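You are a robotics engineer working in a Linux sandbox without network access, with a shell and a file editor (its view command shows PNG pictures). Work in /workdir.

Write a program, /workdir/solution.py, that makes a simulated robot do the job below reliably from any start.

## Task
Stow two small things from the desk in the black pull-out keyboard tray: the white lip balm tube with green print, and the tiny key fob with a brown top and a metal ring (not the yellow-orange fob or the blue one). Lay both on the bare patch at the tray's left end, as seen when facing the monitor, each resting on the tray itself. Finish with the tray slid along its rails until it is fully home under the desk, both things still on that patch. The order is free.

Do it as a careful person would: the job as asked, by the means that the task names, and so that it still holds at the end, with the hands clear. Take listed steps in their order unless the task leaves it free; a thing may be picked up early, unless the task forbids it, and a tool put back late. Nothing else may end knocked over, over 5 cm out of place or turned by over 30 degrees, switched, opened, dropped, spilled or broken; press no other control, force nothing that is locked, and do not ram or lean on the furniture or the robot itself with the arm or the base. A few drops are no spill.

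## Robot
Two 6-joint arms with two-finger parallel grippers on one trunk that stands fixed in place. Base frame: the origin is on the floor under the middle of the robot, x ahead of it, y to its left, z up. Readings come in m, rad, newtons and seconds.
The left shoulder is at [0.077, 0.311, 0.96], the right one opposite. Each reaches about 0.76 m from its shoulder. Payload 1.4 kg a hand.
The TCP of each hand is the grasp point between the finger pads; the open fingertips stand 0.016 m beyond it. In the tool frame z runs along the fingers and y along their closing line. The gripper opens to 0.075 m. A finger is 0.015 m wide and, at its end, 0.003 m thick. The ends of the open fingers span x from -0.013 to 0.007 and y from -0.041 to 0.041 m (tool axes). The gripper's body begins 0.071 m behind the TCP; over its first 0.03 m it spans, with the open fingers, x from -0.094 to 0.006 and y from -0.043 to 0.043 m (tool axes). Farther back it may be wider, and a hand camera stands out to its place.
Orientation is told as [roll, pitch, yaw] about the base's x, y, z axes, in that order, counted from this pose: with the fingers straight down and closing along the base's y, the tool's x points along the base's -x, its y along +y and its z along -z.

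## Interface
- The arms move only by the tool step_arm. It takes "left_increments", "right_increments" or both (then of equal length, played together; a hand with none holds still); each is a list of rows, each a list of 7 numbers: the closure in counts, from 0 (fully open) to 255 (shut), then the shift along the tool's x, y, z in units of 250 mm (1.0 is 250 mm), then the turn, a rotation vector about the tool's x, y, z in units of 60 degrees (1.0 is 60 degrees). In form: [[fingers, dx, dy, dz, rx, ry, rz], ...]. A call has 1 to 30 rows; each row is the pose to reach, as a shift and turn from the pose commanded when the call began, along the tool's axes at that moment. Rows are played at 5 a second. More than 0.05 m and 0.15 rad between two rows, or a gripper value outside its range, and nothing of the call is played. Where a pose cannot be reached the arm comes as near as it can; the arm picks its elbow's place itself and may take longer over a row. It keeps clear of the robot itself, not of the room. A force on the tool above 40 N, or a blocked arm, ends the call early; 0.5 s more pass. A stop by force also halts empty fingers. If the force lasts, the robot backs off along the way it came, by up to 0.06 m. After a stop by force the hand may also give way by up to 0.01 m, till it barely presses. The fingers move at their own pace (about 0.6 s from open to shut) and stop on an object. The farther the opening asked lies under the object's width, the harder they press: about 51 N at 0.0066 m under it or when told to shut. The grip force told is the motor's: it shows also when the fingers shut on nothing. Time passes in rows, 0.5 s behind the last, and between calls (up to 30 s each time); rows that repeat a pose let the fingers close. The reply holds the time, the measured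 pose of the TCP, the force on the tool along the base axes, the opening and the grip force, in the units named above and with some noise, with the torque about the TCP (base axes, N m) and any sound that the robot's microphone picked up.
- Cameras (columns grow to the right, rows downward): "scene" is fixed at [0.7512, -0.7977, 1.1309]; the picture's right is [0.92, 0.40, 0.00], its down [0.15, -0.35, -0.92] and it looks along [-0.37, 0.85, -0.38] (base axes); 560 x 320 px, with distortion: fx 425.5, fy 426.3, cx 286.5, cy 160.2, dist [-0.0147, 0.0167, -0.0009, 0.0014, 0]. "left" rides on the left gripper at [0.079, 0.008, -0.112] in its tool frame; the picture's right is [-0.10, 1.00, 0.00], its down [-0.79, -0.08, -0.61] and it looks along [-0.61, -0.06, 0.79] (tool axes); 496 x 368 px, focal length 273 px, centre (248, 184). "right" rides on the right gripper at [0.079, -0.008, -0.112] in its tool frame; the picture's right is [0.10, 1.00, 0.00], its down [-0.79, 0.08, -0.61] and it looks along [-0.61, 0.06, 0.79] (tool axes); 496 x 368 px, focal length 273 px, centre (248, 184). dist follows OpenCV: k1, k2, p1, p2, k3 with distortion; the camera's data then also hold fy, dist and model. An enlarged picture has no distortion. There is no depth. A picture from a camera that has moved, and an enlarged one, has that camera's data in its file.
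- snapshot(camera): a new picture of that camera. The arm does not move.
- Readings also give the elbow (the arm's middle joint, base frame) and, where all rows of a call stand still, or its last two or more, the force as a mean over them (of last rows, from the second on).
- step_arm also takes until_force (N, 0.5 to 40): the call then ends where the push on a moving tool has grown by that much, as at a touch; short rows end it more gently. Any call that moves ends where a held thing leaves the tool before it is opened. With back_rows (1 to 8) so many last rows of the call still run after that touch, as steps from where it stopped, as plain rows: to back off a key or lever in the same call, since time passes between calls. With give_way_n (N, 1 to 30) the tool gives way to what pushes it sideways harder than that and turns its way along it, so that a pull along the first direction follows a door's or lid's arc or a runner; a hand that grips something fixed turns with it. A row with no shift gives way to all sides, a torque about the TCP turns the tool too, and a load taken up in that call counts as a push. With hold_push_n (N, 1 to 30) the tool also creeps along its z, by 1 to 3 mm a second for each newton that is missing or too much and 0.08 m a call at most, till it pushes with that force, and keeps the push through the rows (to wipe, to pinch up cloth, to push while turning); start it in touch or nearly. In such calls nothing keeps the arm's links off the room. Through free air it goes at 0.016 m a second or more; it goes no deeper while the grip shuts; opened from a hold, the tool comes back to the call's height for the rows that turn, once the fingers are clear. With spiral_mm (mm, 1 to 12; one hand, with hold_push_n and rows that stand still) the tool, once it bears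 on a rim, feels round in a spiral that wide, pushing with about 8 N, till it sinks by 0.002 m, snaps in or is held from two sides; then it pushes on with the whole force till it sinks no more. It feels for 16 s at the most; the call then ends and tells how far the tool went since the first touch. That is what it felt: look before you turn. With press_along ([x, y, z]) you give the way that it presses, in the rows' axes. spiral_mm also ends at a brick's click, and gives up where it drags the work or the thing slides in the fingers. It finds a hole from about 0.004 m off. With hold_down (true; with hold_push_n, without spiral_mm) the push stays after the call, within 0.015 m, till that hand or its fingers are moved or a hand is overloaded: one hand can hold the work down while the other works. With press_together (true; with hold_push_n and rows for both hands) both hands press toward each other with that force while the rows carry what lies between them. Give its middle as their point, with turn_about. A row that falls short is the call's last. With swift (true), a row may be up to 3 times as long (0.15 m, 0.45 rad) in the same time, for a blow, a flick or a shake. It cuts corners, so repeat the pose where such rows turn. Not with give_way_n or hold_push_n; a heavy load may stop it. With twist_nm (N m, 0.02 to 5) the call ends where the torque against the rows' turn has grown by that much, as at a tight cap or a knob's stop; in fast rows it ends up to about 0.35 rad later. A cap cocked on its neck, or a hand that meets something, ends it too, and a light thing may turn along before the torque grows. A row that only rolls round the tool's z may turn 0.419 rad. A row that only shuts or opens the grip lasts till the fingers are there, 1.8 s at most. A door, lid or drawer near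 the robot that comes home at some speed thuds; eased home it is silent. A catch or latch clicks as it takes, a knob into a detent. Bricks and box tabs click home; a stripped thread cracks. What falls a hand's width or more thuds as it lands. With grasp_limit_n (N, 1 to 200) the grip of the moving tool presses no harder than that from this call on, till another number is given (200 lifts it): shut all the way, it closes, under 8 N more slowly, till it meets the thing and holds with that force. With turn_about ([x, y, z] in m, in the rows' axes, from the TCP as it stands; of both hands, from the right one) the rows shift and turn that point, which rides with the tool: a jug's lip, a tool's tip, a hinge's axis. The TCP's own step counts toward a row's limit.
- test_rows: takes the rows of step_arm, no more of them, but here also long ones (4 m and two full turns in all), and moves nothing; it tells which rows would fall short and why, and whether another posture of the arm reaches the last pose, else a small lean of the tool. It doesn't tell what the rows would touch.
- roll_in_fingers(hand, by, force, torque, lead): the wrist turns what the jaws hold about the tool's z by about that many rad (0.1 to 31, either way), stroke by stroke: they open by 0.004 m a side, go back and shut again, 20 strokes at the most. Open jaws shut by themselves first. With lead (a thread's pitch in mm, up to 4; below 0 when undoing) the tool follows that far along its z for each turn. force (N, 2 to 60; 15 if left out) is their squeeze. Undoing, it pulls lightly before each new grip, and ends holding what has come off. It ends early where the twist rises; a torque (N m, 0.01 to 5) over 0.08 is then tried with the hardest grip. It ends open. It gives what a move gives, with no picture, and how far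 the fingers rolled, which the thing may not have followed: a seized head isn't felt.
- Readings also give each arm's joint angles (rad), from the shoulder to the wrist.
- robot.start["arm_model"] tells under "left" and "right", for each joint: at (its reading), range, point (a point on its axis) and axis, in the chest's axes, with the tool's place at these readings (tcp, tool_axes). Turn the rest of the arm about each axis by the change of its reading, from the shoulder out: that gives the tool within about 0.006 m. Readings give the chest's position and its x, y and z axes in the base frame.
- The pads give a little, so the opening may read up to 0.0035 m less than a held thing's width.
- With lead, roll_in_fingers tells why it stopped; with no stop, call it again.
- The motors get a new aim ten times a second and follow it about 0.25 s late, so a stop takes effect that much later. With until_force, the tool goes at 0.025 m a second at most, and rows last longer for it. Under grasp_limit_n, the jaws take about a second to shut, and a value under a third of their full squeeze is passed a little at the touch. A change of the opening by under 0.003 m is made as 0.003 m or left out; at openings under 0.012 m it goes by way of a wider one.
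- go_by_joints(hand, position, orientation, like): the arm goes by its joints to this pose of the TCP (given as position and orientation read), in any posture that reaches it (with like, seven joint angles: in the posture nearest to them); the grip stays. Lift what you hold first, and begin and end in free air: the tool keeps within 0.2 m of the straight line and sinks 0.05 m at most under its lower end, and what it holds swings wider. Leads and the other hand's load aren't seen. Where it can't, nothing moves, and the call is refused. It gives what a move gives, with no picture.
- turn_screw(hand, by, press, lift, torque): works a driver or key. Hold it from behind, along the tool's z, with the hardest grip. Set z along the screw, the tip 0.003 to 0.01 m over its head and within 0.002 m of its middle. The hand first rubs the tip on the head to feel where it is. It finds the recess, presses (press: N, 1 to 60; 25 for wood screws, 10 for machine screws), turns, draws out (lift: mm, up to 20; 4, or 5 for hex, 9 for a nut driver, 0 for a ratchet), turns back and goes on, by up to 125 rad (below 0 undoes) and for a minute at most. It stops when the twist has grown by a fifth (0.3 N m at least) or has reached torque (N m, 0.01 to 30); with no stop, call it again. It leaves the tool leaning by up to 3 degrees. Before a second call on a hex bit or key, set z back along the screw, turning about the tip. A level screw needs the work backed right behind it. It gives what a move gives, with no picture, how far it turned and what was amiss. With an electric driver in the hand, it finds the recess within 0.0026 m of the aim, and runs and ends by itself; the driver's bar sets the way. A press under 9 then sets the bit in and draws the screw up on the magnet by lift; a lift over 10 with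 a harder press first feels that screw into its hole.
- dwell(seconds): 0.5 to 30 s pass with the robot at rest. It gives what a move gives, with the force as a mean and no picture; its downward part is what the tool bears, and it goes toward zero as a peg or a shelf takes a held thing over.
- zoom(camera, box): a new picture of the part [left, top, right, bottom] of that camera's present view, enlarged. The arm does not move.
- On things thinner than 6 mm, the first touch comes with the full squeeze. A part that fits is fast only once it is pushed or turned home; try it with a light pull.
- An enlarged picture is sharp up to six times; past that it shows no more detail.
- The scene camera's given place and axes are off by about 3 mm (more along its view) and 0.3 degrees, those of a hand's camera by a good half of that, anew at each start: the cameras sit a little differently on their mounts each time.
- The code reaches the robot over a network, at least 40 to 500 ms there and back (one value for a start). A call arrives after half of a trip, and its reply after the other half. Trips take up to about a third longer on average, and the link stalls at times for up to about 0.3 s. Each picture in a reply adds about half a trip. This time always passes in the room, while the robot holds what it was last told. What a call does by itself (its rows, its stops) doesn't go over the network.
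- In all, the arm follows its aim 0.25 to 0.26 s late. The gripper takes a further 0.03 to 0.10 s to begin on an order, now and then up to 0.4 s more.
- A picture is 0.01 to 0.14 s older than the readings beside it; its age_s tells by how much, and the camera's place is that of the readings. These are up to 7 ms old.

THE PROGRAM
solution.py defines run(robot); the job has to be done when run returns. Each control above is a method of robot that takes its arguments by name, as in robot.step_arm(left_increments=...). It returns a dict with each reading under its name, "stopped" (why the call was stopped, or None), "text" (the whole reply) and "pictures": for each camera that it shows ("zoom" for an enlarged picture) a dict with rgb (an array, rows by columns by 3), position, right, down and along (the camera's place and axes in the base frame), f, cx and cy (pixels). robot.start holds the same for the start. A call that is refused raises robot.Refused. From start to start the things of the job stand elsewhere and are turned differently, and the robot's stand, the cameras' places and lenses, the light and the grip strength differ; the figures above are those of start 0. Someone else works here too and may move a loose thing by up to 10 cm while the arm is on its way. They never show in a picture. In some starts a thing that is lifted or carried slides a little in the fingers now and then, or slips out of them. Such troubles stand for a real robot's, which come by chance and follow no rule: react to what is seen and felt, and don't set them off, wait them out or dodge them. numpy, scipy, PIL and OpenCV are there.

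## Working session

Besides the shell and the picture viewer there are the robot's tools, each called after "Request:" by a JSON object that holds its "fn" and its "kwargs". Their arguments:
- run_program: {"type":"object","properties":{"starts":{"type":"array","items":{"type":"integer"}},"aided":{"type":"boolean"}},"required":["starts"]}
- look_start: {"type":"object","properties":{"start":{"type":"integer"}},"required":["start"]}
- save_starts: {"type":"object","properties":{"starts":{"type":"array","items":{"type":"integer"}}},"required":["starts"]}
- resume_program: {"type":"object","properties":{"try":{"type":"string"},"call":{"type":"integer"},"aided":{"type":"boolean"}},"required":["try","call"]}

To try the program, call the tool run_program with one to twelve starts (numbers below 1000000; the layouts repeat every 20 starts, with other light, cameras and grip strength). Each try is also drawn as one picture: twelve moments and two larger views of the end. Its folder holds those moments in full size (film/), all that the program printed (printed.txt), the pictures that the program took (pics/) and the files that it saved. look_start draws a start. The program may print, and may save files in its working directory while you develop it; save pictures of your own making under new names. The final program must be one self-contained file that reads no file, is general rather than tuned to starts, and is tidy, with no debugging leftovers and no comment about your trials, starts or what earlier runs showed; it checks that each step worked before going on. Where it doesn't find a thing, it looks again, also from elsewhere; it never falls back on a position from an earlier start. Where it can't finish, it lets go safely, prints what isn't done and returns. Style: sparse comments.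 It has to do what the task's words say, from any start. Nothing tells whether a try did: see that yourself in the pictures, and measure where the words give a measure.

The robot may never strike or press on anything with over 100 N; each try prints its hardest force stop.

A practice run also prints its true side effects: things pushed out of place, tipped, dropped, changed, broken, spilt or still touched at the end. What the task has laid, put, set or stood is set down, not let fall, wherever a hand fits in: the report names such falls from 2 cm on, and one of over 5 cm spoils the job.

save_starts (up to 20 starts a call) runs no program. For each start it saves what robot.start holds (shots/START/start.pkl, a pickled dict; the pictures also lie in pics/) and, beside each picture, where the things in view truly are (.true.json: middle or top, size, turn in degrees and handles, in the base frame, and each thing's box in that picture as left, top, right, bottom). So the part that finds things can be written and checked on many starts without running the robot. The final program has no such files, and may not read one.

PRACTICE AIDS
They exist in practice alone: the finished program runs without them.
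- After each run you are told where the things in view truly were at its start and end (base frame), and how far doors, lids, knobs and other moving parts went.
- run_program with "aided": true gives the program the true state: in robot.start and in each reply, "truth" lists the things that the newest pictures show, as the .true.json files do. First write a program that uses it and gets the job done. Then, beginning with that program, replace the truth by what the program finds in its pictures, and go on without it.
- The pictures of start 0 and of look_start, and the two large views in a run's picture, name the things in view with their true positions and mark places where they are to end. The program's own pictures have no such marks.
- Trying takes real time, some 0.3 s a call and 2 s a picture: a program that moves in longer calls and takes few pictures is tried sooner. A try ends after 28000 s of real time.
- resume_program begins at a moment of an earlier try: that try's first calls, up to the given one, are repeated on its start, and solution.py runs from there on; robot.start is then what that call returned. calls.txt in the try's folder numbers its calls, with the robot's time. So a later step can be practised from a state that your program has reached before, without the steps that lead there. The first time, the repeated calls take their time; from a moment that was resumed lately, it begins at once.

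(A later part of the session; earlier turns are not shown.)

Request:
{"fn": "run_program", "kwargs": {"starts": [3000,3001,3002,3003,3004,3005,3006,3007,3008,3009]}}

```text
start 3000: the program ran to its end; ended at 233 s after 162 calls; force stops 0; side effects: none; picture: runs/038_start3000/film.png
truly, at the start (base frame, m): lip balm middle [0.467, 0.099, 0.715], turned -45.0 degrees; keyboard tray top [0.487, -0.119, 0.568], turned -45.0 degrees; brown key fob middle [0.345, 0.227, 0.712], turned 57.0 degrees; keyboard tray middle [0.714, -0.284, 0.558], slid to 0.24 (shut 0.0, open 0.24); microphone boom wing knob middle [0.494, 0.462, 0.979], turned to 0.0 degrees (shut 0.0, open 90.0); microphone boom swivel middle [0.514, 0.441, 0.977], turned to -0.0 degrees (shut 0.0, open 60.0); microphone boom middle [0.542, 0.457, 1.003], turned to -0.0 degrees (shut 0.0, open 35.0); brown key fob's button middle [0.342, 0.243, 0.72], slid to -0.0 (shut 0.0, open 0.004); microphone stand middle [0.536, 0.456, 0.834], turned -45.0 degrees; lip balm cap middle [0.448, 0.079, 0.715], turned -45.0 degrees; left ctrl key middle [0.497, -0.217, 0.593], slid to -0.0 (shut 0.0, open 0.004); left shift key middle [0.517, -0.211, 0.594], slid to -0.0 (shut 0.0, open 0.004); system key middle [0.514, -0.234, 0.593], slid to -0.0 (shut 0.0, open 0.004); caps lock key middle [0.527, -0.194, 0.595], slid to -0.0 (shut 0.0, open 0.004); Tab key middle [0.539, -0.179, 0.597], slid to -0.0 (shut 0.0, open 0.004); tick key middle [0.549, -0.162, 0.598], slid to -0.0 (shut 0.0, open 0.004)
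truly, at the end (base frame, m): lip balm middle [0.616, 0.04, 0.576], turned -54.0 degrees; brown key fob middle [0.639, -0.006, 0.573], turned 32.0 degrees; keyboard tray middle [0.883, -0.114, 0.558], slid to 0.0 (shut 0.0, open 0.24); left clamp knob middle [0.513, 0.021, 0.637], turned to 0.0 degrees (shut 0.0, open 90.0); left ctrl key middle [0.666, -0.048, 0.593], slid to -0.0 (shut 0.0, open 0.004); system key middle [0.683, -0.064, 0.593], slid to -0.0 (shut 0.0, open 0.004); left Alt key middle [0.7, -0.081, 0.593], slid to -0.0 (shut 0.0, open 0.004); lip balm cap middle [0.595, 0.024, 0.576], turned -54.0 degrees; left shift key middle [0.687, -0.041, 0.594], slid to -0.0 (shut 0.0, open 0.004); brown key fob's button middle [0.643, 0.009, 0.581], slid to -0.0 (shut 0.0, open 0.004); X key middle [0.722, -0.076, 0.594], slid to -0.0 (shut 0.0, open 0.004); C key middle [0.735, -0.09, 0.594], slid to -0.0 (shut 0.0, open 0.004); space key middle [0.75, -0.132, 0.593], slid to -0.0 (shut 0.0, open 0.004); caps lock key middle [0.697, -0.024, 0.595], slid to -0.0 (shut 0.0, open 0.004); A key middle [0.715, -0.043, 0.595], slid to -0.0 (shut 0.0, open 0.004); V key middle [0.748, -0.103, 0.594], slid to -0.0 (shut 0.0, open 0.004)
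truly, parts that move: keyboard tray slides from 0 (shut) to 240 (open) mm: 240 at the start, -0 to 240 on the way, 0 at the end; microphone boom wing knob turns from 0 (shut) to 90 (open) degrees: 0 at the start, 0 to 0 on the way, 0 at the end; microphone boom swivel turns from 0 (shut) to 60 (open) degrees: -0 at the start, -0 to -0 on the way, -0 at the end; microphone boom turns from 0 (shut) to 35 (open) degrees: -0 at the start, -0 to -0 on the way, -0 at the end; brown key fob's button slides from 0 (shut) to 4 (open) mm: -0 at the start, -0 to -0 on the way, -0 at the end; left ctrl key slides from 0 (shut) to 4 (open) mm: -0 at the start, -0 to -0 on the way, -0 at the end; left shift key slides from 0 (shut) to 4 (open) mm: -0 at the start, -0 to -0 on the way, -0 at the end; system key slides from 0 (shut) to 4 (open) mm: -0 at the start, -0 to -0 on the way, -0 at the end
Done: the key fob and the lip balm lie on the patch, and the tray is home.

start 3001: the program ran to its end; ended at 281 s after 177 calls; force stops 1, the hardest at 40 N; side effects: none; picture: runs/038_start3001/film.png
truly, at the start (base frame, m): lip balm middle [0.467, 0.169, 0.715], turned -45.0 degrees; keyboard tray top [0.487, -0.048, 0.568], turned -45.0 degrees; brown key fob middle [0.418, 0.339, 0.712], turned -71.0 degrees; keyboard tray middle [0.714, -0.213, 0.558], slid to 0.24 (shut 0.0, open 0.24); lip balm cap middle [0.448, 0.15, 0.715], turned -45.0 degrees; brown key fob's button middle [0.432, 0.331, 0.72], slid to -0.0 (shut 0.0, open 0.004); white remote's on button middle [0.609, 0.248, 0.723], slid to -0.0 (shut 0.0, open 0.001); left clamp knob middle [0.513, 0.091, 0.637], turned to 0.0 degrees (shut 0.0, open 90.0); white remote control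 middle [0.659, 0.232, 0.715], turned 72.0 degrees; microphone boom swivel middle [0.514, 0.512, 0.977], turned to -0.0 degrees (shut 0.0, open 60.0); microphone boom wing knob middle [0.494, 0.532, 0.979], turned to 0.0 degrees (shut 0.0, open 90.0); microphone boom middle [0.542, 0.527, 1.003], turned to -0.0 degrees (shut 0.0, open 35.0); microphone stand middle [0.536, 0.527, 0.834], turned -45.0 degrees; left speaker grille middle [0.733, 0.394, 0.849], turned -44.0 degrees
truly, at the end (base frame, m): lip balm middle [0.616, 0.12, 0.576], turned -47.0 degrees; brown key fob middle [0.653, 0.085, 0.573], turned -153.0 degrees; keyboard tray middle [0.883, -0.044, 0.558], slid to 0.0 (shut 0.0, open 0.24); left clamp knob middle [0.513, 0.091, 0.637], turned to 0.0 degrees (shut 0.0, open 90.0); lip balm cap middle [0.597, 0.101, 0.576], turned -47.0 degrees; left ctrl key middle [0.666, 0.023, 0.593], slid to -0.0 (shut 0.0, open 0.004); system key middle [0.683, 0.006, 0.593], slid to -0.0 (shut 0.0, open 0.004); brown key fob's button middle [0.647, 0.07, 0.581], slid to -0.0 (shut 0.0, open 0.004); left Alt key middle [0.7, -0.011, 0.593], slid to -0.0 (shut 0.0, open 0.004); left shift key middle [0.686, 0.029, 0.594], slid to -0.0 (shut 0.0, open 0.004); Z key middle [0.708, 0.007, 0.594], slid to -0.0 (shut 0.0, open 0.004); X key middle [0.721, -0.006, 0.594], slid to -0.0 (shut 0.0, open 0.004); caps lock key middle [0.696, 0.046, 0.595], slid to -0.0 (shut 0.0, open 0.004); A key middle [0.715, 0.028, 0.595], slid to -0.0 (shut 0.0, open 0.004); C key middle [0.735, -0.02, 0.594], slid to -0.0 (shut 0.0, open 0.004); S key middle [0.728, 0.014, 0.595], slid to -0.0 (shut 0.0, open 0.004)
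truly, parts that move: keyboard tray slides from 0 (shut) to 240 (open) mm: 240 at the start, 0 to 240 on the way, 0 at the end; brown key fob's button slides from 0 (shut) to 4 (open) mm: -0 at the start, -0 to -0 on the way, -0 at the end; white remote's on button slides from 0 (shut) to 1 (open) mm: -0 at the start, -0 to -0 on the way, -0 at the end; left clamp knob turns from 0 (shut) to 90 (open) degrees: 0 at the start, 0 to 0 on the way, 0 at the end; microphone boom swivel turns from 0 (shut) to 60 (open) degrees: -0 at the start, -0 to -0 on the way, -0 at the end; microphone boom wing knob turns from 0 (shut) to 90 (open) degrees: 0 at the start, 0 to 0 on the way, 0 at the end; microphone boom turns from 0 (shut) to 35 (open) degrees: -0 at the start, -0 to -0 on the way, -0 at the end; left ctrl key slides from 0 (shut) to 4 (open) mm: -0 at the start, -0 to -0 on the way, -0 at the end
Done: the key fob and the lip balm lie on the patch, and the tray is home.

start 3002: the program ran to its end; ended at 262 s after 166 calls; force stops 0; side effects: none; picture: runs/038_start3002/film.png
truly, at the start (base frame, m): lip balm middle [0.361, 0.134, 0.715], turned -45.0 degrees; keyboard tray top [0.381, -0.083, 0.568], turned -45.0 degrees; brown key fob middle [0.424, 0.23, 0.712], turned 76.0 degrees; keyboard tray middle [0.608, -0.249, 0.558], slid to 0.24 (shut 0.0, open 0.24); lip balm cap middle [0.342, 0.115, 0.715], turned -45.0 degrees; left clamp knob middle [0.407, 0.056, 0.637], turned to 0.0 degrees (shut 0.0, open 90.0); brown key fob's button middle [0.417, 0.244, 0.72], slid to -0.0 (shut 0.0, open 0.004); Tab key middle [0.433, -0.143, 0.597], slid to -0.0 (shut 0.0, open 0.004); tick key middle [0.443, -0.126, 0.598],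 slid to -0.0 (shut 0.0, open 0.004); caps lock key middle [0.421, -0.158, 0.595], slid to -0.0 (shut 0.0, open 0.004); left ctrl key middle [0.391, -0.182, 0.593], slid to -0.0 (shut 0.0, open 0.004); left shift key middle [0.411, -0.175, 0.594], slid to -0.0 (shut 0.0, open 0.004); escape key middle [0.461, -0.109, 0.6], slid to -0.0 (shut 0.0, open 0.004); 1 key middle [0.457, -0.14, 0.598], slid to -0.0 (shut 0.0, open 0.004); Q key middle [0.45, -0.16, 0.597], slid to -0.0 (shut 0.0, open 0.004); system key middle [0.408, -0.199, 0.593], slid to -0.0 (shut 0.0, open 0.004)
truly, at the end (base frame, m): lip balm middle [0.505, 0.087, 0.576], turned -44.0 degrees; keyboard tray top [0.55, 0.087, 0.568], turned -45.0 degrees; brown key fob middle [0.529, 0.041, 0.573], turned 44.0 degrees; keyboard tray middle [0.777, -0.079, 0.558], slid to -0.0 (shut 0.0, open 0.24); space key middle [0.644, -0.096, 0.593], slid to -0.0 (shut 0.0, open 0.004); right Alt key middle [0.694, -0.147, 0.593], slid to -0.0 (shut 0.0, open 0.004); left Alt key middle [0.594, -0.046, 0.593], slid to -0.0 (shut 0.0, open 0.004); Fn key middle [0.711, -0.164, 0.593], slid to -0.0 (shut 0.0, open 0.004); system key middle [0.577, -0.029, 0.593], slid to -0.0 (shut 0.0, open 0.004); B key middle [0.656, -0.081, 0.594], slid to -0.0 (shut 0.0, open 0.004); N key middle [0.669, -0.095, 0.594], slid to -0.0 (shut 0.0, open 0.004); V key middle [0.642, -0.068, 0.594], slid to -0.0 (shut 0.0, open 0.004); M key middle [0.682, -0.108, 0.594], slid to -0.0 (shut 0.0, open 0.004); C key middle [0.629, -0.054, 0.594], slid to -0.0 (shut 0.0, open 0.004); comma key middle [0.696, -0.122, 0.594], slid to -0.0 (shut 0.0, open 0.004); X key middle [0.616, -0.041, 0.594], slid to -0.0 (shut 0.0, open 0.004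)
truly, parts that move: keyboard tray slides from 0 (shut) to 240 (open) mm: 240 at the start, -0 to 240 on the way, -0 at the end; left clamp knob turns from 0 (shut) to 90 (open) degrees: 0 at the start, 0 to 0 on the way, 0 at the end; brown key fob's button slides from 0 (shut) to 4 (open) mm: -0 at the start, -0 to -0 on the way, -0 at the end; Tab key slides from 0 (shut) to 4 (open) mm: -0 at the start, -0 to -0 on the way, -0 at the end; tick key slides from 0 (shut) to 4 (open) mm: -0 at the start, -0 to -0 on the way, -0 at the end; caps lock key slides from 0 (shut) to 4 (open) mm: -0 at the start, -0 to -0 on the way, -0 at the end; left ctrl key slides from 0 (shut) to 4 (open) mm: -0 at the start, -0 to -0 on the way, -0 at the end; left shift key slides from 0 (shut) to 4 (open) mm: -0 at the start, -0 to -0 on the way, -0 at the end
Done: the key fob and the lip balm lie on the patch, and the tray is home.

start 3003: the program ran to its end; ended at 290 s after 188 calls; force stops 0; side effects: none; picture: runs/038_start3003/film.png
truly, at the start (base frame, m): lip balm middle [0.467, 0.17, 0.715], turned -45.0 degrees; keyboard tray top [0.487, -0.048, 0.568], turned -45.0 degrees; brown key fob middle [0.42, 0.337, 0.712], turned -5.0 degrees; keyboard tray middle [0.714, -0.213, 0.558], slid to 0.24 (shut 0.0, open 0.24); lip balm cap middle [0.448, 0.15, 0.715], turned -45.0 degrees; brown key fob's button middle [0.433, 0.346, 0.72], slid to -0.0 (shut 0.0, open 0.004); microphone boom swivel middle [0.514, 0.512, 0.977], turned to -0.0 degrees (shut 0.0, open 60.0); microphone boom wing knob middle [0.494, 0.532, 0.979], turned to 0.0 degrees (shut 0.0, open 90.0); microphone boom middle [0.541, 0.528, 1.003], turned to -0.0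 degrees (shut 0.0, open 35.0); left clamp knob middle [0.513, 0.091, 0.637], turned to 0.0 degrees (shut 0.0, open 90.0); white remote control middle [0.659, 0.232, 0.715], turned 72.0 degrees; left ctrl key middle [0.497, -0.146, 0.593], slid to -0.0 (shut 0.0, open 0.004); left shift key middle [0.517, -0.14, 0.594], slid to -0.0 (shut 0.0, open 0.004); microphone stand middle [0.536, 0.527, 0.834], turned -45.0 degrees; system key middle [0.514, -0.163, 0.593], slid to -0.0 (shut 0.0, open 0.004); caps lock key middle [0.527, -0.123, 0.595], slid to -0.0 (shut 0.0, open 0.004)
truly, at the end (base frame, m): lip balm middle [0.618, 0.119, 0.576], turned -48.0 degrees; keyboard tray top [0.656, 0.122, 0.568], turned -45.0 degrees; brown key fob middle [0.638, 0.092, 0.573], turned -155.0 degrees; keyboard tray middle [0.883, -0.043, 0.558], slid to -0.0 (shut 0.0, open 0.24); left clamp knob middle [0.513, 0.091, 0.637], turned to 0.0 degrees (shut 0.0, open 90.0); lip balm cap middle [0.599, 0.1, 0.576], turned -48.0 degrees; left ctrl key middle [0.666, 0.023, 0.593], slid to -0.0 (shut 0.0, open 0.004); brown key fob's button middle [0.632, 0.078, 0.581], slid to -0.0 (shut 0.0, open 0.004); system key middle [0.683, 0.006, 0.593], slid to -0.0 (shut 0.0, open 0.004); left Alt key middle [0.7, -0.011, 0.593], slid to -0.0 (shut 0.0, open 0.004); left shift key middle [0.686, 0.03, 0.594], slid to -0.0 (shut 0.0, open 0.004); Z key middle [0.708, 0.008, 0.594], slid to -0.0 (shut 0.0, open 0.004); caps lock key middle [0.697, 0.047, 0.595], slid to -0.0 (shut 0.0, open 0.004); X key middle [0.721, -0.006, 0.594], slid to -0.0 (shut 0.0, open 0.004); A key middle [0.715, 0.028, 0.595], slid to -0.0 (shut 0.0, open 0.004); C key middle [0.735, -0.019, 0.594], slid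 to -0.0 (shut 0.0, open 0.004)
truly, parts that move: keyboard tray slides from 0 (shut) to 240 (open) mm: 240 at the start, -0 to 240 on the way, -0 at the end; brown key fob's button slides from 0 (shut) to 4 (open) mm: -0 at the start, -0 to -0 on the way, -0 at the end; microphone boom swivel turns from 0 (shut) to 60 (open) degrees: -0 at the start, -0 to -0 on the way, -0 at the end; microphone boom wing knob turns from 0 (shut) to 90 (open) degrees: 0 at the start, 0 to 0 on the way, 0 at the end; microphone boom turns from 0 (shut) to 35 (open) degrees: -0 at the start, -0 to -0 on the way, -0 at the end; left clamp knob turns from 0 (shut) to 90 (open) degrees: 0 at the start, 0 to 0 on the way, 0 at the end; left ctrl key slides from 0 (shut) to 4 (open) mm: -0 at the start, -0 to -0 on the way, -0 at the end; left shift key slides from 0 (shut) to 4 (open) mm: -0 at the start, -0 to -0 on the way, -0 at the end
Done: the key fob and the lip balm lie on the patch, and the tray is home.

start 3004: the program ran to its end; ended at 228 s after 162 calls; force stops 0; side effects: none; picture: runs/038_start3004/film.png
truly, at the start (base frame, m): lip balm middle [0.396, 0.099, 0.715], turned -45.0 degrees; keyboard tray top [0.416, -0.119, 0.568], turned -45.0 degrees; brown key fob middle [0.411, 0.245, 0.712], turned -58.0 degrees; keyboard tray middle [0.643, -0.284, 0.558], slid to 0.24 (shut 0.0, open 0.24); lip balm cap middle [0.378, 0.079, 0.715], turned -45.0 degrees; brown key fob's button middle [0.426, 0.24, 0.72], slid to -0.0 (shut 0.0, open 0.004); white remote's on button middle [0.538, 0.177, 0.723], slid to -0.0 (shut 0.0, open 0.001); microphone boom swivel middle [0.444, 0.441, 0.977], turned to -0.0 degrees (shut 0.0, open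 60.0); white remote's cooler button middle [0.552, 0.163, 0.723], slid to -0.0 (shut 0.0, open 0.001); white remote's warmer button middle [0.558, 0.18, 0.723], slid to -0.0 (shut 0.0, open 0.001); white remote's mode button middle [0.572, 0.166, 0.723], slid to -0.0 (shut 0.0, open 0.001); microphone boom middle [0.471, 0.457, 1.003], turned to -0.0 degrees (shut 0.0, open 35.0); white remote control middle [0.588, 0.161, 0.715], turned 72.0 degrees; left clamp knob middle [0.442, 0.021, 0.637], turned to 0.0 degrees (shut 0.0, open 90.0); left ctrl key middle [0.426, -0.217, 0.593], slid to -0.0 (shut 0.0, open 0.004); caps lock key middle [0.456, -0.194, 0.595], slid to -0.0 (shut 0.0, open 0.004)
truly, at the end (base frame, m): lip balm middle [0.548, 0.049, 0.576], turned -48.0 degrees; brown key fob middle [0.576, 0.026, 0.573], turned -137.0 degrees; keyboard tray middle [0.813, -0.114, 0.558], slid to 0.0 (shut 0.0, open 0.24); left Alt key middle [0.629, -0.081, 0.593], slid to -0.0 (shut 0.0, open 0.004); space key middle [0.679, -0.132, 0.593], slid to -0.0 (shut 0.0, open 0.004); system key middle [0.612, -0.064, 0.593], slid to -0.0 (shut 0.0, open 0.004); left ctrl key middle [0.596, -0.048, 0.593], slid to -0.0 (shut 0.0, open 0.004); Z key middle [0.638, -0.063, 0.594], slid to -0.0 (shut 0.0, open 0.004); right Alt key middle [0.729, -0.183, 0.593], slid to -0.0 (shut 0.0, open 0.004); left shift key middle [0.616, -0.041, 0.594], slid to -0.0 (shut 0.0, open 0.004); Fn key middle [0.746, -0.2, 0.593], slid to -0.0 (shut 0.0, open 0.004); menu key middle [0.763, -0.216, 0.593], slid to -0.0 (shut 0.0, open 0.004); brown key fob's button middle [0.575, 0.01, 0.581], slid to -0.0 (shut 0.0, open 0.004); right ctrl key middle [0.779, -0.233, 0.593], slid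 to -0.0 (shut 0.0, open 0.004); keyboard middle [0.745, -0.127, 0.58], turned -45.0 degrees; left clamp knob middle [0.442, 0.021, 0.637], turned to 0.0 degrees (shut 0.0, open 90.0)
truly, parts that move: keyboard tray slides from 0 (shut) to 240 (open) mm: 240 at the start, -0 to 240 on the way, 0 at the end; brown key fob's button slides from 0 (shut) to 4 (open) mm: -0 at the start, -0 to -0 on the way, -0 at the end; white remote's on button slides from 0 (shut) to 1 (open) mm: -0 at the start, -0 to -0 on the way, -0 at the end; microphone boom swivel turns from 0 (shut) to 60 (open) degrees: -0 at the start, -0 to -0 on the way, -0 at the end; white remote's cooler button slides from 0 (shut) to 1 (open) mm: -0 at the start, -0 to -0 on the way, -0 at the end; white remote's warmer button slides from 0 (shut) to 1 (open) mm: -0 at the start, -0 to -0 on the way, -0 at the end; white remote's mode button slides from 0 (shut) to 1 (open) mm: -0 at the start, -0 to -0 on the way, -0 at the end; microphone boom turns from 0 (shut) to 35 (open) degrees: -0 at the start, -0 to -0 on the way, -0 at the end
Done: the key fob and the lip balm lie on the patch, and the tray is home.

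start 3005: the program ran to its end; ended at 313 s after 200 calls; force stops 0; side effects: none; picture: runs/038_start3005/film.png
truly, at the start (base frame, m): lip balm middle [0.467, 0.099, 0.715], turned -45.0 degrees; keyboard tray top [0.487, -0.119, 0.568], turned -45.0 degrees; brown key fob middle [0.429, 0.144, 0.712], turned -171.0 degrees; keyboard tray middle [0.714, -0.284, 0.558], slid to 0.24 (shut 0.0, open 0.24); brown key fob's button middle [0.419, 0.132, 0.72], slid to -0.0 (shut 0.0, open 0.004); lip balm cap middle [0.448, 0.079, 0.715], turned -45.0 degrees; microphone boom swivel middle [0.514, 0.441, 0.977], turned to -0.0 degrees (shut 0.0, open 60.0); microphone boom wing knob middle [0.494, 0.462, 0.979], turned to 0.0 degrees (shut 0.0, open 90.0); microphone boom middle [0.542, 0.457, 1.003], turned to -0.0 degrees (shut 0.0, open 35.0); left clamp knob middle [0.513, 0.021, 0.637], turned to 0.0 degrees (shut 0.0, open 90.0); left ctrl key middle [0.497, -0.217, 0.593], slid to -0.0 (shut 0.0, open 0.004); white remote control middle [0.659, 0.161, 0.715], turned 72.0 degrees; left shift key middle [0.517, -0.211, 0.594], slid to -0.0 (shut 0.0, open 0.004); caps lock key middle [0.527, -0.194, 0.595], slid to -0.0 (shut 0.0, open 0.004); system key middle [0.514, -0.234, 0.593], slid to -0.0 (shut 0.0, open 0.004); Tab key middle [0.539, -0.179, 0.597], slid to -0.0 (shut 0.0, open 0.004)
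truly, at the end (base frame, m): lip balm middle [0.619, 0.046, 0.576], turned -48.0 degrees; keyboard tray top [0.656, 0.051, 0.568], turned -45.0 degrees; brown key fob middle [0.7, 0.088, 0.573], turned -163.0 degrees; keyboard tray middle [0.883, -0.114, 0.558], slid to 0.0 (shut 0.0, open 0.24); left clamp knob middle [0.513, 0.021, 0.637], turned to 0.0 degrees (shut 0.0, open 90.0); left ctrl key middle [0.666, -0.048, 0.593], slid to -0.0 (shut 0.0, open 0.004); system key middle [0.683, -0.064, 0.593], slid to -0.0 (shut 0.0, open 0.004); left Alt key middle [0.7, -0.081, 0.593], slid to -0.0 (shut 0.0, open 0.004); lip balm cap middle [0.599, 0.028, 0.576], turned -48.0 degrees; left shift key middle [0.687, -0.041, 0.594], slid to -0.0 (shut 0.0, open 0.004); Z key middle [0.708, -0.063, 0.594], slid to -0.0 (shut 0.0, open 0.004); X key middle [0.722, -0.076, 0.594], slid to -0.0 (shut 0.0, open 0.004); C key middle [0.735, -0.09, 0.594], slid to -0.0 (shut 0.0, open 0.004); caps lock key middle [0.697, -0.024, 0.595], slid to -0.0 (shut 0.0, open 0.004); space key middle [0.75, -0.132, 0.593], slid to -0.0 (shut 0.0, open 0.004); A key middle [0.715, -0.043, 0.595], slid to -0.0 (shut 0.0, open 0.004)
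truly, parts that move: keyboard tray slides from 0 (shut) to 240 (open) mm: 240 at the start, -0 to 240 on the way, 0 at the end; brown key fob's button slides from 0 (shut) to 4 (open) mm: -0 at the start, -0 to -0 on the way, -0 at the end; microphone boom swivel turns from 0 (shut) to 60 (open) degrees: -0 at the start, -0 to -0 on the way, -0 at the end; microphone boom wing knob turns from 0 (shut) to 90 (open) degrees: 0 at the start, 0 to 0 on the way, 0 at the end; microphone boom turns from 0 (shut) to 35 (open) degrees: -0 at the start, -0 to -0 on the way, -0 at the end; left clamp knob turns from 0 (shut) to 90 (open) degrees: 0 at the start, 0 to 0 on the way, 0 at the end; left ctrl key slides from 0 (shut) to 4 (open) mm: -0 at the start, -0 to -0 on the way, -0 at the end; left shift key slides from 0 (shut) to 4 (open) mm: -0 at the start, -0 to -0 on the way, -0 at the end
Done: the key fob and the lip balm lie on the patch, and the tray is home.

start 3006: the program ran to its end; ended at 218 s after 155 calls; force stops 0; side effects: none; picture: runs/038_start3006/film.png
truly, at the start (base frame, m): lip balm middle [0.432, 0.134, 0.715], turned -45.0 degrees; keyboard tray top [0.451, -0.083, 0.568], turned -45.0 degrees; brown key fob middle [0.392, 0.162, 0.712], turned 147.0 degrees; keyboard tray middle [0.678, -0.249, 0.558], slid to 0.24 (shut 0.0, open 0.24); brown key fob's button middle [0.376, 0.16, 0.72], slid to -0.0 (shut 0.0, open 0.004); lip balm cap middle [0.413, 0.115, 0.715], turned -45.0 degrees; white remote's on button middle [0.573, 0.213, 0.723], slid to -0.0 (shut 0.0, open 0.001); white remote's cooler button middle [0.588, 0.199, 0.723], slid to -0.0 (shut 0.0, open 0.001); white remote's warmer button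 middle [0.593, 0.216, 0.723], slid to -0.0 (shut 0.0, open 0.001); microphone boom swivel middle [0.479, 0.477, 0.977], turned to -0.0 degrees (shut 0.0, open 60.0); white remote's mode button middle [0.608, 0.202, 0.723], slid to -0.0 (shut 0.0, open 0.001); microphone boom wing knob middle [0.458, 0.497, 0.979], turned to 0.0 degrees (shut 0.0, open 90.0); left clamp knob middle [0.477, 0.056, 0.637], turned to 0.0 degrees (shut 0.0, open 90.0); white remote control middle [0.624, 0.197, 0.715], turned 72.0 degrees; microphone boom middle [0.506, 0.492, 1.003], turned to -0.0 degrees (shut 0.0, open 35.0); microphone stand middle [0.501, 0.492, 0.834], turned -45.0 degrees
truly, at the end (base frame, m): lip balm middle [0.582, 0.088, 0.576], turned -43.0 degrees; brown key fob middle [0.597, 0.041, 0.573], turned 39.0 degrees; keyboard tray middle [0.848, -0.079, 0.558], slid to 0.0 (shut 0.0, open 0.24); system key middle [0.648, -0.029, 0.593], slid to -0.0 (shut 0.0, open 0.004); left Alt key middle [0.664, -0.046, 0.593], slid to -0.0 (shut 0.0, open 0.004); left ctrl key middle [0.631, -0.012, 0.593], slid to -0.0 (shut 0.0, open 0.004); space key middle [0.715, -0.096, 0.593], slid to -0.0 (shut 0.0, open 0.004); Z key middle [0.673, -0.027, 0.594], slid to -0.0 (shut 0.0, open 0.004); left shift key middle [0.651, -0.005, 0.594], slid to -0.0 (shut 0.0, open 0.004); X key middle [0.686, -0.041, 0.594], slid to -0.0 (shut 0.0, open 0.004); C key middle [0.7, -0.054, 0.594], slid to -0.0 (shut 0.0, open 0.004); left clamp knob middle [0.477, 0.056, 0.637], turned to 0.0 degrees (shut 0.0, open 90.0); V key middle [0.713, -0.068, 0.594], slid to -0.0 (shut 0.0, open 0.004); B key middle [0.726, -0.081, 0.594], slid to -0.0 (shut 0.0, open 0.004); lip balm cap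 middle [0.564, 0.068, 0.576], turned -43.0 degrees; A key middle [0.68, -0.007, 0.595], slid to -0.0 (shut 0.0, open 0.004)
truly, parts that move: keyboard tray slides from 0 (shut) to 240 (open) mm: 240 at the start, -0 to 240 on the way, 0 at the end; brown key fob's button slides from 0 (shut) to 4 (open) mm: -0 at the start, -0 to -0 on the way, -0 at the end; white remote's on button slides from 0 (shut) to 1 (open) mm: -0 at the start, -0 to -0 on the way, -0 at the end; white remote's cooler button slides from 0 (shut) to 1 (open) mm: -0 at the start, -0 to -0 on the way, -0 at the end; white remote's warmer button slides from 0 (shut) to 1 (open) mm: -0 at the start, -0 to -0 on the way, -0 at the end; microphone boom swivel turns from 0 (shut) to 60 (open) degrees: -0 at the start, -0 to -0 on the way, -0 at the end; white remote's mode button slides from 0 (shut) to 1 (open) mm: -0 at the start, -0 to -0 on the way, -0 at the end; microphone boom wing knob turns from 0 (shut) to 90 (open) degrees: 0 at the start, 0 to 0 on the way, 0 at the end
Done: the key fob and the lip balm lie on the patch, and the tray is home.

start 3007: the program ran to its end; ended at 268 s after 196 calls; force stops 0; side effects: none; picture: runs/038_start3007/film.png
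truly, at the start (base frame, m): lip balm middle [0.467, 0.169, 0.715], turned -45.0 degrees; keyboard tray top [0.487, -0.048, 0.568], turned -45.0 degrees; brown key fob middle [0.5, 0.315, 0.712], turned -57.0 degrees; keyboard tray middle [0.714, -0.213, 0.558], slid to 0.24 (shut 0.0, open 0.24); lip balm cap middle [0.448, 0.15, 0.715], turned -45.0 degrees; left ctrl key middle [0.497, -0.146, 0.593], slid to -0.0 (shut 0.0, open 0.004); left shift key middle [0.517, -0.14, 0.594], slid to -0.0 (shut 0.0, open 0.004); system key middle [0.514, -0.163, 0.593], slid to -0.0 (shut 0.0, open 0.004); microphone boom swivel middle [0.514, 0.512, 0.977], turned to -0.0 degrees (shut 0.0, open 60.0); caps lock key middle [0.527, -0.123, 0.595], slid to -0.0 (shut 0.0, open 0.004); Tab key middle [0.539, -0.108, 0.597], slid to -0.0 (shut 0.0, open 0.004); left Alt key middle [0.53, -0.18, 0.593], slid to -0.0 (shut 0.0, open 0.004); Z key middle [0.539, -0.162, 0.594], slid to -0.0 (shut 0.0, open 0.004); microphone boom wing knob middle [0.494, 0.532, 0.979], turned to 0.0 degrees (shut 0.0, open 90.0); A key middle [0.546, -0.142, 0.595], slid to -0.0 (shut 0.0, open 0.004); tick key middle [0.549, -0.091, 0.598], slid to -0.0 (shut 0.0, open 0.004)
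truly, at the end (base frame, m): lip balm middle [0.616, 0.118, 0.576], turned 132.0 degrees; keyboard tray top [0.656, 0.122, 0.568], turned -45.0 degrees; brown key fob middle [0.631, 0.054, 0.573], turned -142.0 degrees; keyboard tray middle [0.883, -0.044, 0.558], slid to -0.0 (shut 0.0, open 0.24); left clamp knob middle [0.513, 0.091, 0.637], turned to 0.0 degrees (shut 0.0, open 90.0); brown key fob's button middle [0.628, 0.039, 0.581], slid to -0.0 (shut 0.0, open 0.004); left ctrl key middle [0.666, 0.023, 0.593], slid to -0.0 (shut 0.0, open 0.004); system key middle [0.683, 0.006, 0.593], slid to -0.0 (shut 0.0, open 0.004); lip balm cap middle [0.596, 0.1, 0.576], turned 132.0 degrees; left Alt key middle [0.7, -0.011, 0.593], slid to -0.0 (shut 0.0, open 0.004); left shift key middle [0.687, 0.03, 0.594], slid to -0.0 (shut 0.0, open 0.004); Z key middle [0.708, 0.008, 0.594], slid to -0.0 (shut 0.0, open 0.004); X key middle [0.722, -0.006, 0.594], slid to -0.0 (shut 0.0, open 0.004); caps lock key middle [0.697, 0.046, 0.595], slid to -0.0 (shut 0.0, open 0.004); C key middle [0.735, -0.019, 0.594], slid to -0.0 (shut 0.0, open 0.004); A key middle [0.715, 0.028, 0.595], slid to -0.0 (shut 0.0, open 0.004)
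truly, parts that move: keyboard tray slides from 0 (shut) to 240 (open) mm: 240 at the start, -0 to 240 on the way, -0 at the end; left ctrl key slides from 0 (shut) to 4 (open) mm: -0 at the start, -0 to -0 on the way, -0 at the end; left shift key slides from 0 (shut) to 4 (open) mm: -0 at the start, -0 to -0 on the way, -0 at the end; system key slides from 0 (shut) to 4 (open) mm: -0 at the start, -0 to -0 on the way, -0 at the end; microphone boom swivel turns from 0 (shut) to 60 (open) degrees: -0 at the start, -0 to -0 on the way, -0 at the end; caps lock key slides from 0 (shut) to 4 (open) mm: -0 at the start, -0 to -0 on the way, -0 at the end; Tab key slides from 0 (shut) to 4 (open) mm: -0 at the start, -0 to -0 on the way, -0 at the end; left Alt key slides from 0 (shut) to 4 (open) mm: -0 at the start, -0 to -0 on the way, -0 at the end
Done: the key fob and the lip balm lie on the patch, and the tray is home.

start 3008: the program ran to its end; ended at 263 s after 160 calls; force stops 0; side effects: none; picture: runs/038_start3008/film.png
truly, at the start (base frame, m): lip balm middle [0.396, 0.099, 0.715], turned -45.0 degrees; keyboard tray top [0.416, -0.119, 0.568], turned -45.0 degrees; brown key fob middle [0.331, 0.13, 0.712], turned 155.0 degrees; keyboard tray middle [0.643, -0.284, 0.558], slid to 0.24 (shut 0.0, open 0.24); brown key fob's button middle [0.316, 0.126, 0.72], slid to -0.0 (shut 0.0, open 0.004); lip balm cap middle [0.378, 0.079, 0.715], turned -45.0 degrees; white remote's on button middle [0.538, 0.177, 0.723], slid to -0.0 (shut 0.0, open 0.001); white remote's cooler button middle [0.552, 0.163, 0.723], slid to -0.0 (shut 0.0, open 0.001); left clamp knob middle [0.442, 0.021, 0.637], turned to 0.0 degrees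 (shut 0.0, open 90.0); white remote's warmer button middle [0.558, 0.18, 0.723], slid to -0.0 (shut 0.0, open 0.001); white remote's mode button middle [0.572, 0.166, 0.723], slid to -0.0 (shut 0.0, open 0.001); white remote control middle [0.588, 0.161, 0.715], turned 72.0 degrees; microphone boom swivel middle [0.444, 0.441, 0.977], turned to -0.0 degrees (shut 0.0, open 60.0); microphone boom middle [0.471, 0.457, 1.003], turned to -0.0 degrees (shut 0.0, open 35.0); left speaker grille middle [0.662, 0.323, 0.849], turned -44.0 degrees; microphone stand middle [0.465, 0.456, 0.834], turned -45.0 degrees
truly, at the end (base frame, m): lip balm middle [0.543, 0.052, 0.576], turned -49.0 degrees; keyboard tray top [0.586, 0.051, 0.568], turned -45.0 degrees; brown key fob middle [0.549, -0.002, 0.573], turned 16.0 degrees; keyboard tray middle [0.813, -0.114, 0.558], slid to 0.0 (shut 0.0, open 0.24); space key middle [0.679, -0.132, 0.593], slid to -0.0 (shut 0.0, open 0.004); left Alt key middle [0.629, -0.081, 0.593], slid to -0.0 (shut 0.0, open 0.004); system key middle [0.612, -0.064, 0.593], slid to -0.0 (shut 0.0, open 0.004); left ctrl key middle [0.596, -0.048, 0.593], slid to -0.0 (shut 0.0, open 0.004); C key middle [0.664, -0.09, 0.594], slid to -0.0 (shut 0.0, open 0.004); V key middle [0.678, -0.103, 0.594], slid to -0.0 (shut 0.0, open 0.004); X key middle [0.651, -0.076, 0.594], slid to -0.0 (shut 0.0, open 0.004); B key middle [0.691, -0.117, 0.594], slid to -0.0 (shut 0.0, open 0.004); right Alt key middle [0.729, -0.183, 0.593], slid to -0.0 (shut 0.0, open 0.004); Z key middle [0.638, -0.063, 0.594], slid to -0.0 (shut 0.0, open 0.004); N key middle [0.704, -0.13, 0.594], slid to -0.0 (shut 0.0, open 0.004); M key middle [0.718, -0.144, 0.594],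 slid to -0.0 (shut 0.0, open 0.004)
truly, parts that move: keyboard tray slides from 0 (shut) to 240 (open) mm: 240 at the start, -0 to 240 on the way, 0 at the end; brown key fob's button slides from 0 (shut) to 4 (open) mm: -0 at the start, -0 to -0 on the way, -0 at the end; white remote's on button slides from 0 (shut) to 1 (open) mm: -0 at the start, -0 to -0 on the way, -0 at the end; white remote's cooler button slides from 0 (shut) to 1 (open) mm: -0 at the start, -0 to -0 on the way, -0 at the end; left clamp knob turns from 0 (shut) to 90 (open) degrees: 0 at the start, 0 to 0 on the way, 0 at the end; white remote's warmer button slides from 0 (shut) to 1 (open) mm: -0 at the start, -0 to -0 on the way, -0 at the end; white remote's mode button slides from 0 (shut) to 1 (open) mm: -0 at the start, -0 to -0 on the way, -0 at the end; microphone boom swivel turns from 0 (shut) to 60 (open) degrees: -0 at the start, -0 to -0 on the way, -0 at the end
Done: the key fob and the lip balm lie on the patch, and the tray is home.

start 3009: the program ran to its end; ended at 165 s after 141 calls; force stops 0; side effects: none; picture: runs/038_start3009/film.png
truly, at the start (base frame, m): lip balm middle [0.432, 0.205, 0.715], turned -45.0 degrees; keyboard tray top [0.451, -0.013, 0.568], turned -45.0 degrees; brown key fob middle [0.391, 0.272, 0.712], turned -61.0 degrees; keyboard tray middle [0.678, -0.178, 0.558], slid to 0.24 (shut 0.0, open 0.24); brown key fob's button middle [0.406, 0.267, 0.72], slid to -0.0 (shut 0.0, open 0.004); lip balm cap middle [0.413, 0.186, 0.715], turned -45.0 degrees; white remote's on button middle [0.573, 0.283, 0.723], slid to -0.0 (shut 0.0, open 0.001); white remote's cooler button middle [0.588, 0.269,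 0.723], slid to -0.0 (shut 0.0, open 0.001); white remote's warmer button middle [0.593, 0.286, 0.723], slid to -0.0 (shut 0.0, open 0.001); microphone boom middle [0.506, 0.563, 1.003], turned to -0.0 degrees (shut 0.0, open 35.0); white remote control middle [0.624, 0.267, 0.715], turned 72.0 degrees; left clamp knob middle [0.477, 0.127, 0.637], turned to 0.0 degrees (shut 0.0, open 90.0); microphone stand middle [0.501, 0.562, 0.834], turned -45.0 degrees; left ctrl key middle [0.461, -0.111, 0.593], slid to -0.0 (shut 0.0, open 0.004); left shift key middle [0.482, -0.104, 0.594], slid to -0.0 (shut 0.0, open 0.004); system key middle [0.478, -0.128, 0.593], slid to -0.0 (shut 0.0, open 0.004)
truly, at the end (base frame, m): lip balm middle [0.415, -0.013, 0.576], turned -45.0 degrees; keyboard tray top [0.451, -0.012, 0.568], turned -45.0 degrees; brown key fob middle [0.428, -0.043, 0.573], turned -145.0 degrees; keyboard tray middle [0.678, -0.178, 0.558], slid to 0.24 (shut 0.0, open 0.24); left ctrl key middle [0.461, -0.111, 0.593], slid to -0.0 (shut 0.0, open 0.004); brown key fob's button middle [0.424, -0.058, 0.581], slid to -0.0 (shut 0.0, open 0.004); system key middle [0.478, -0.128, 0.593], slid to -0.0 (shut 0.0, open 0.004); lip balm cap middle [0.396, -0.032, 0.576], turned -45.0 degrees; left shift key middle [0.482, -0.104, 0.594], slid to -0.0 (shut 0.0, open 0.004); left Alt key middle [0.495, -0.145, 0.593], slid to -0.0 (shut 0.0, open 0.004); Z key middle [0.503, -0.126, 0.594], slid to -0.0 (shut 0.0, open 0.004); caps lock key middle [0.492, -0.088, 0.595], slid to -0.0 (shut 0.0, open 0.004); X key middle [0.517, -0.14, 0.594], slid to -0.0 (shut 0.0, open 0.004); A key middle [0.51, -0.106, 0.595], slid to -0.0 (shut 0.0, open 0.004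); S key middle [0.524, -0.12, 0.595], slid to -0.0 (shut 0.0, open 0.004); Tab key middle [0.504, -0.073, 0.597], slid to -0.0 (shut 0.0, open 0.004)
truly, parts that move: keyboard tray slides from 0 (shut) to 240 (open) mm: 240 at the start, 240 to 240 on the way, 240 at the end; brown key fob's button slides from 0 (shut) to 4 (open) mm: -0 at the start, -0 to -0 on the way, -0 at the end; white remote's on button slides from 0 (shut) to 1 (open) mm: -0 at the start, -0 to -0 on the way, -0 at the end; white remote's cooler button slides from 0 (shut) to 1 (open) mm: -0 at the start, -0 to -0 on the way, -0 at the end; white remote's warmer button slides from 0 (shut) to 1 (open) mm: -0 at the start, -0 to -0 on the way, -0 at the end; microphone boom turns from 0 (shut) to 35 (open) degrees: -0 at the start, -0 to -0 on the way, -0 at the end; left clamp knob turns from 0 (shut) to 90 (open) degrees: 0 at the start, 0 to 0 on the way, 0 at the end; left ctrl key slides from 0 (shut) to 4 (open) mm: -0 at the start, -0 to -0 on the way, -0 at the end
Not done (the right hand didn't get before the tray): the tray isn't home.
```

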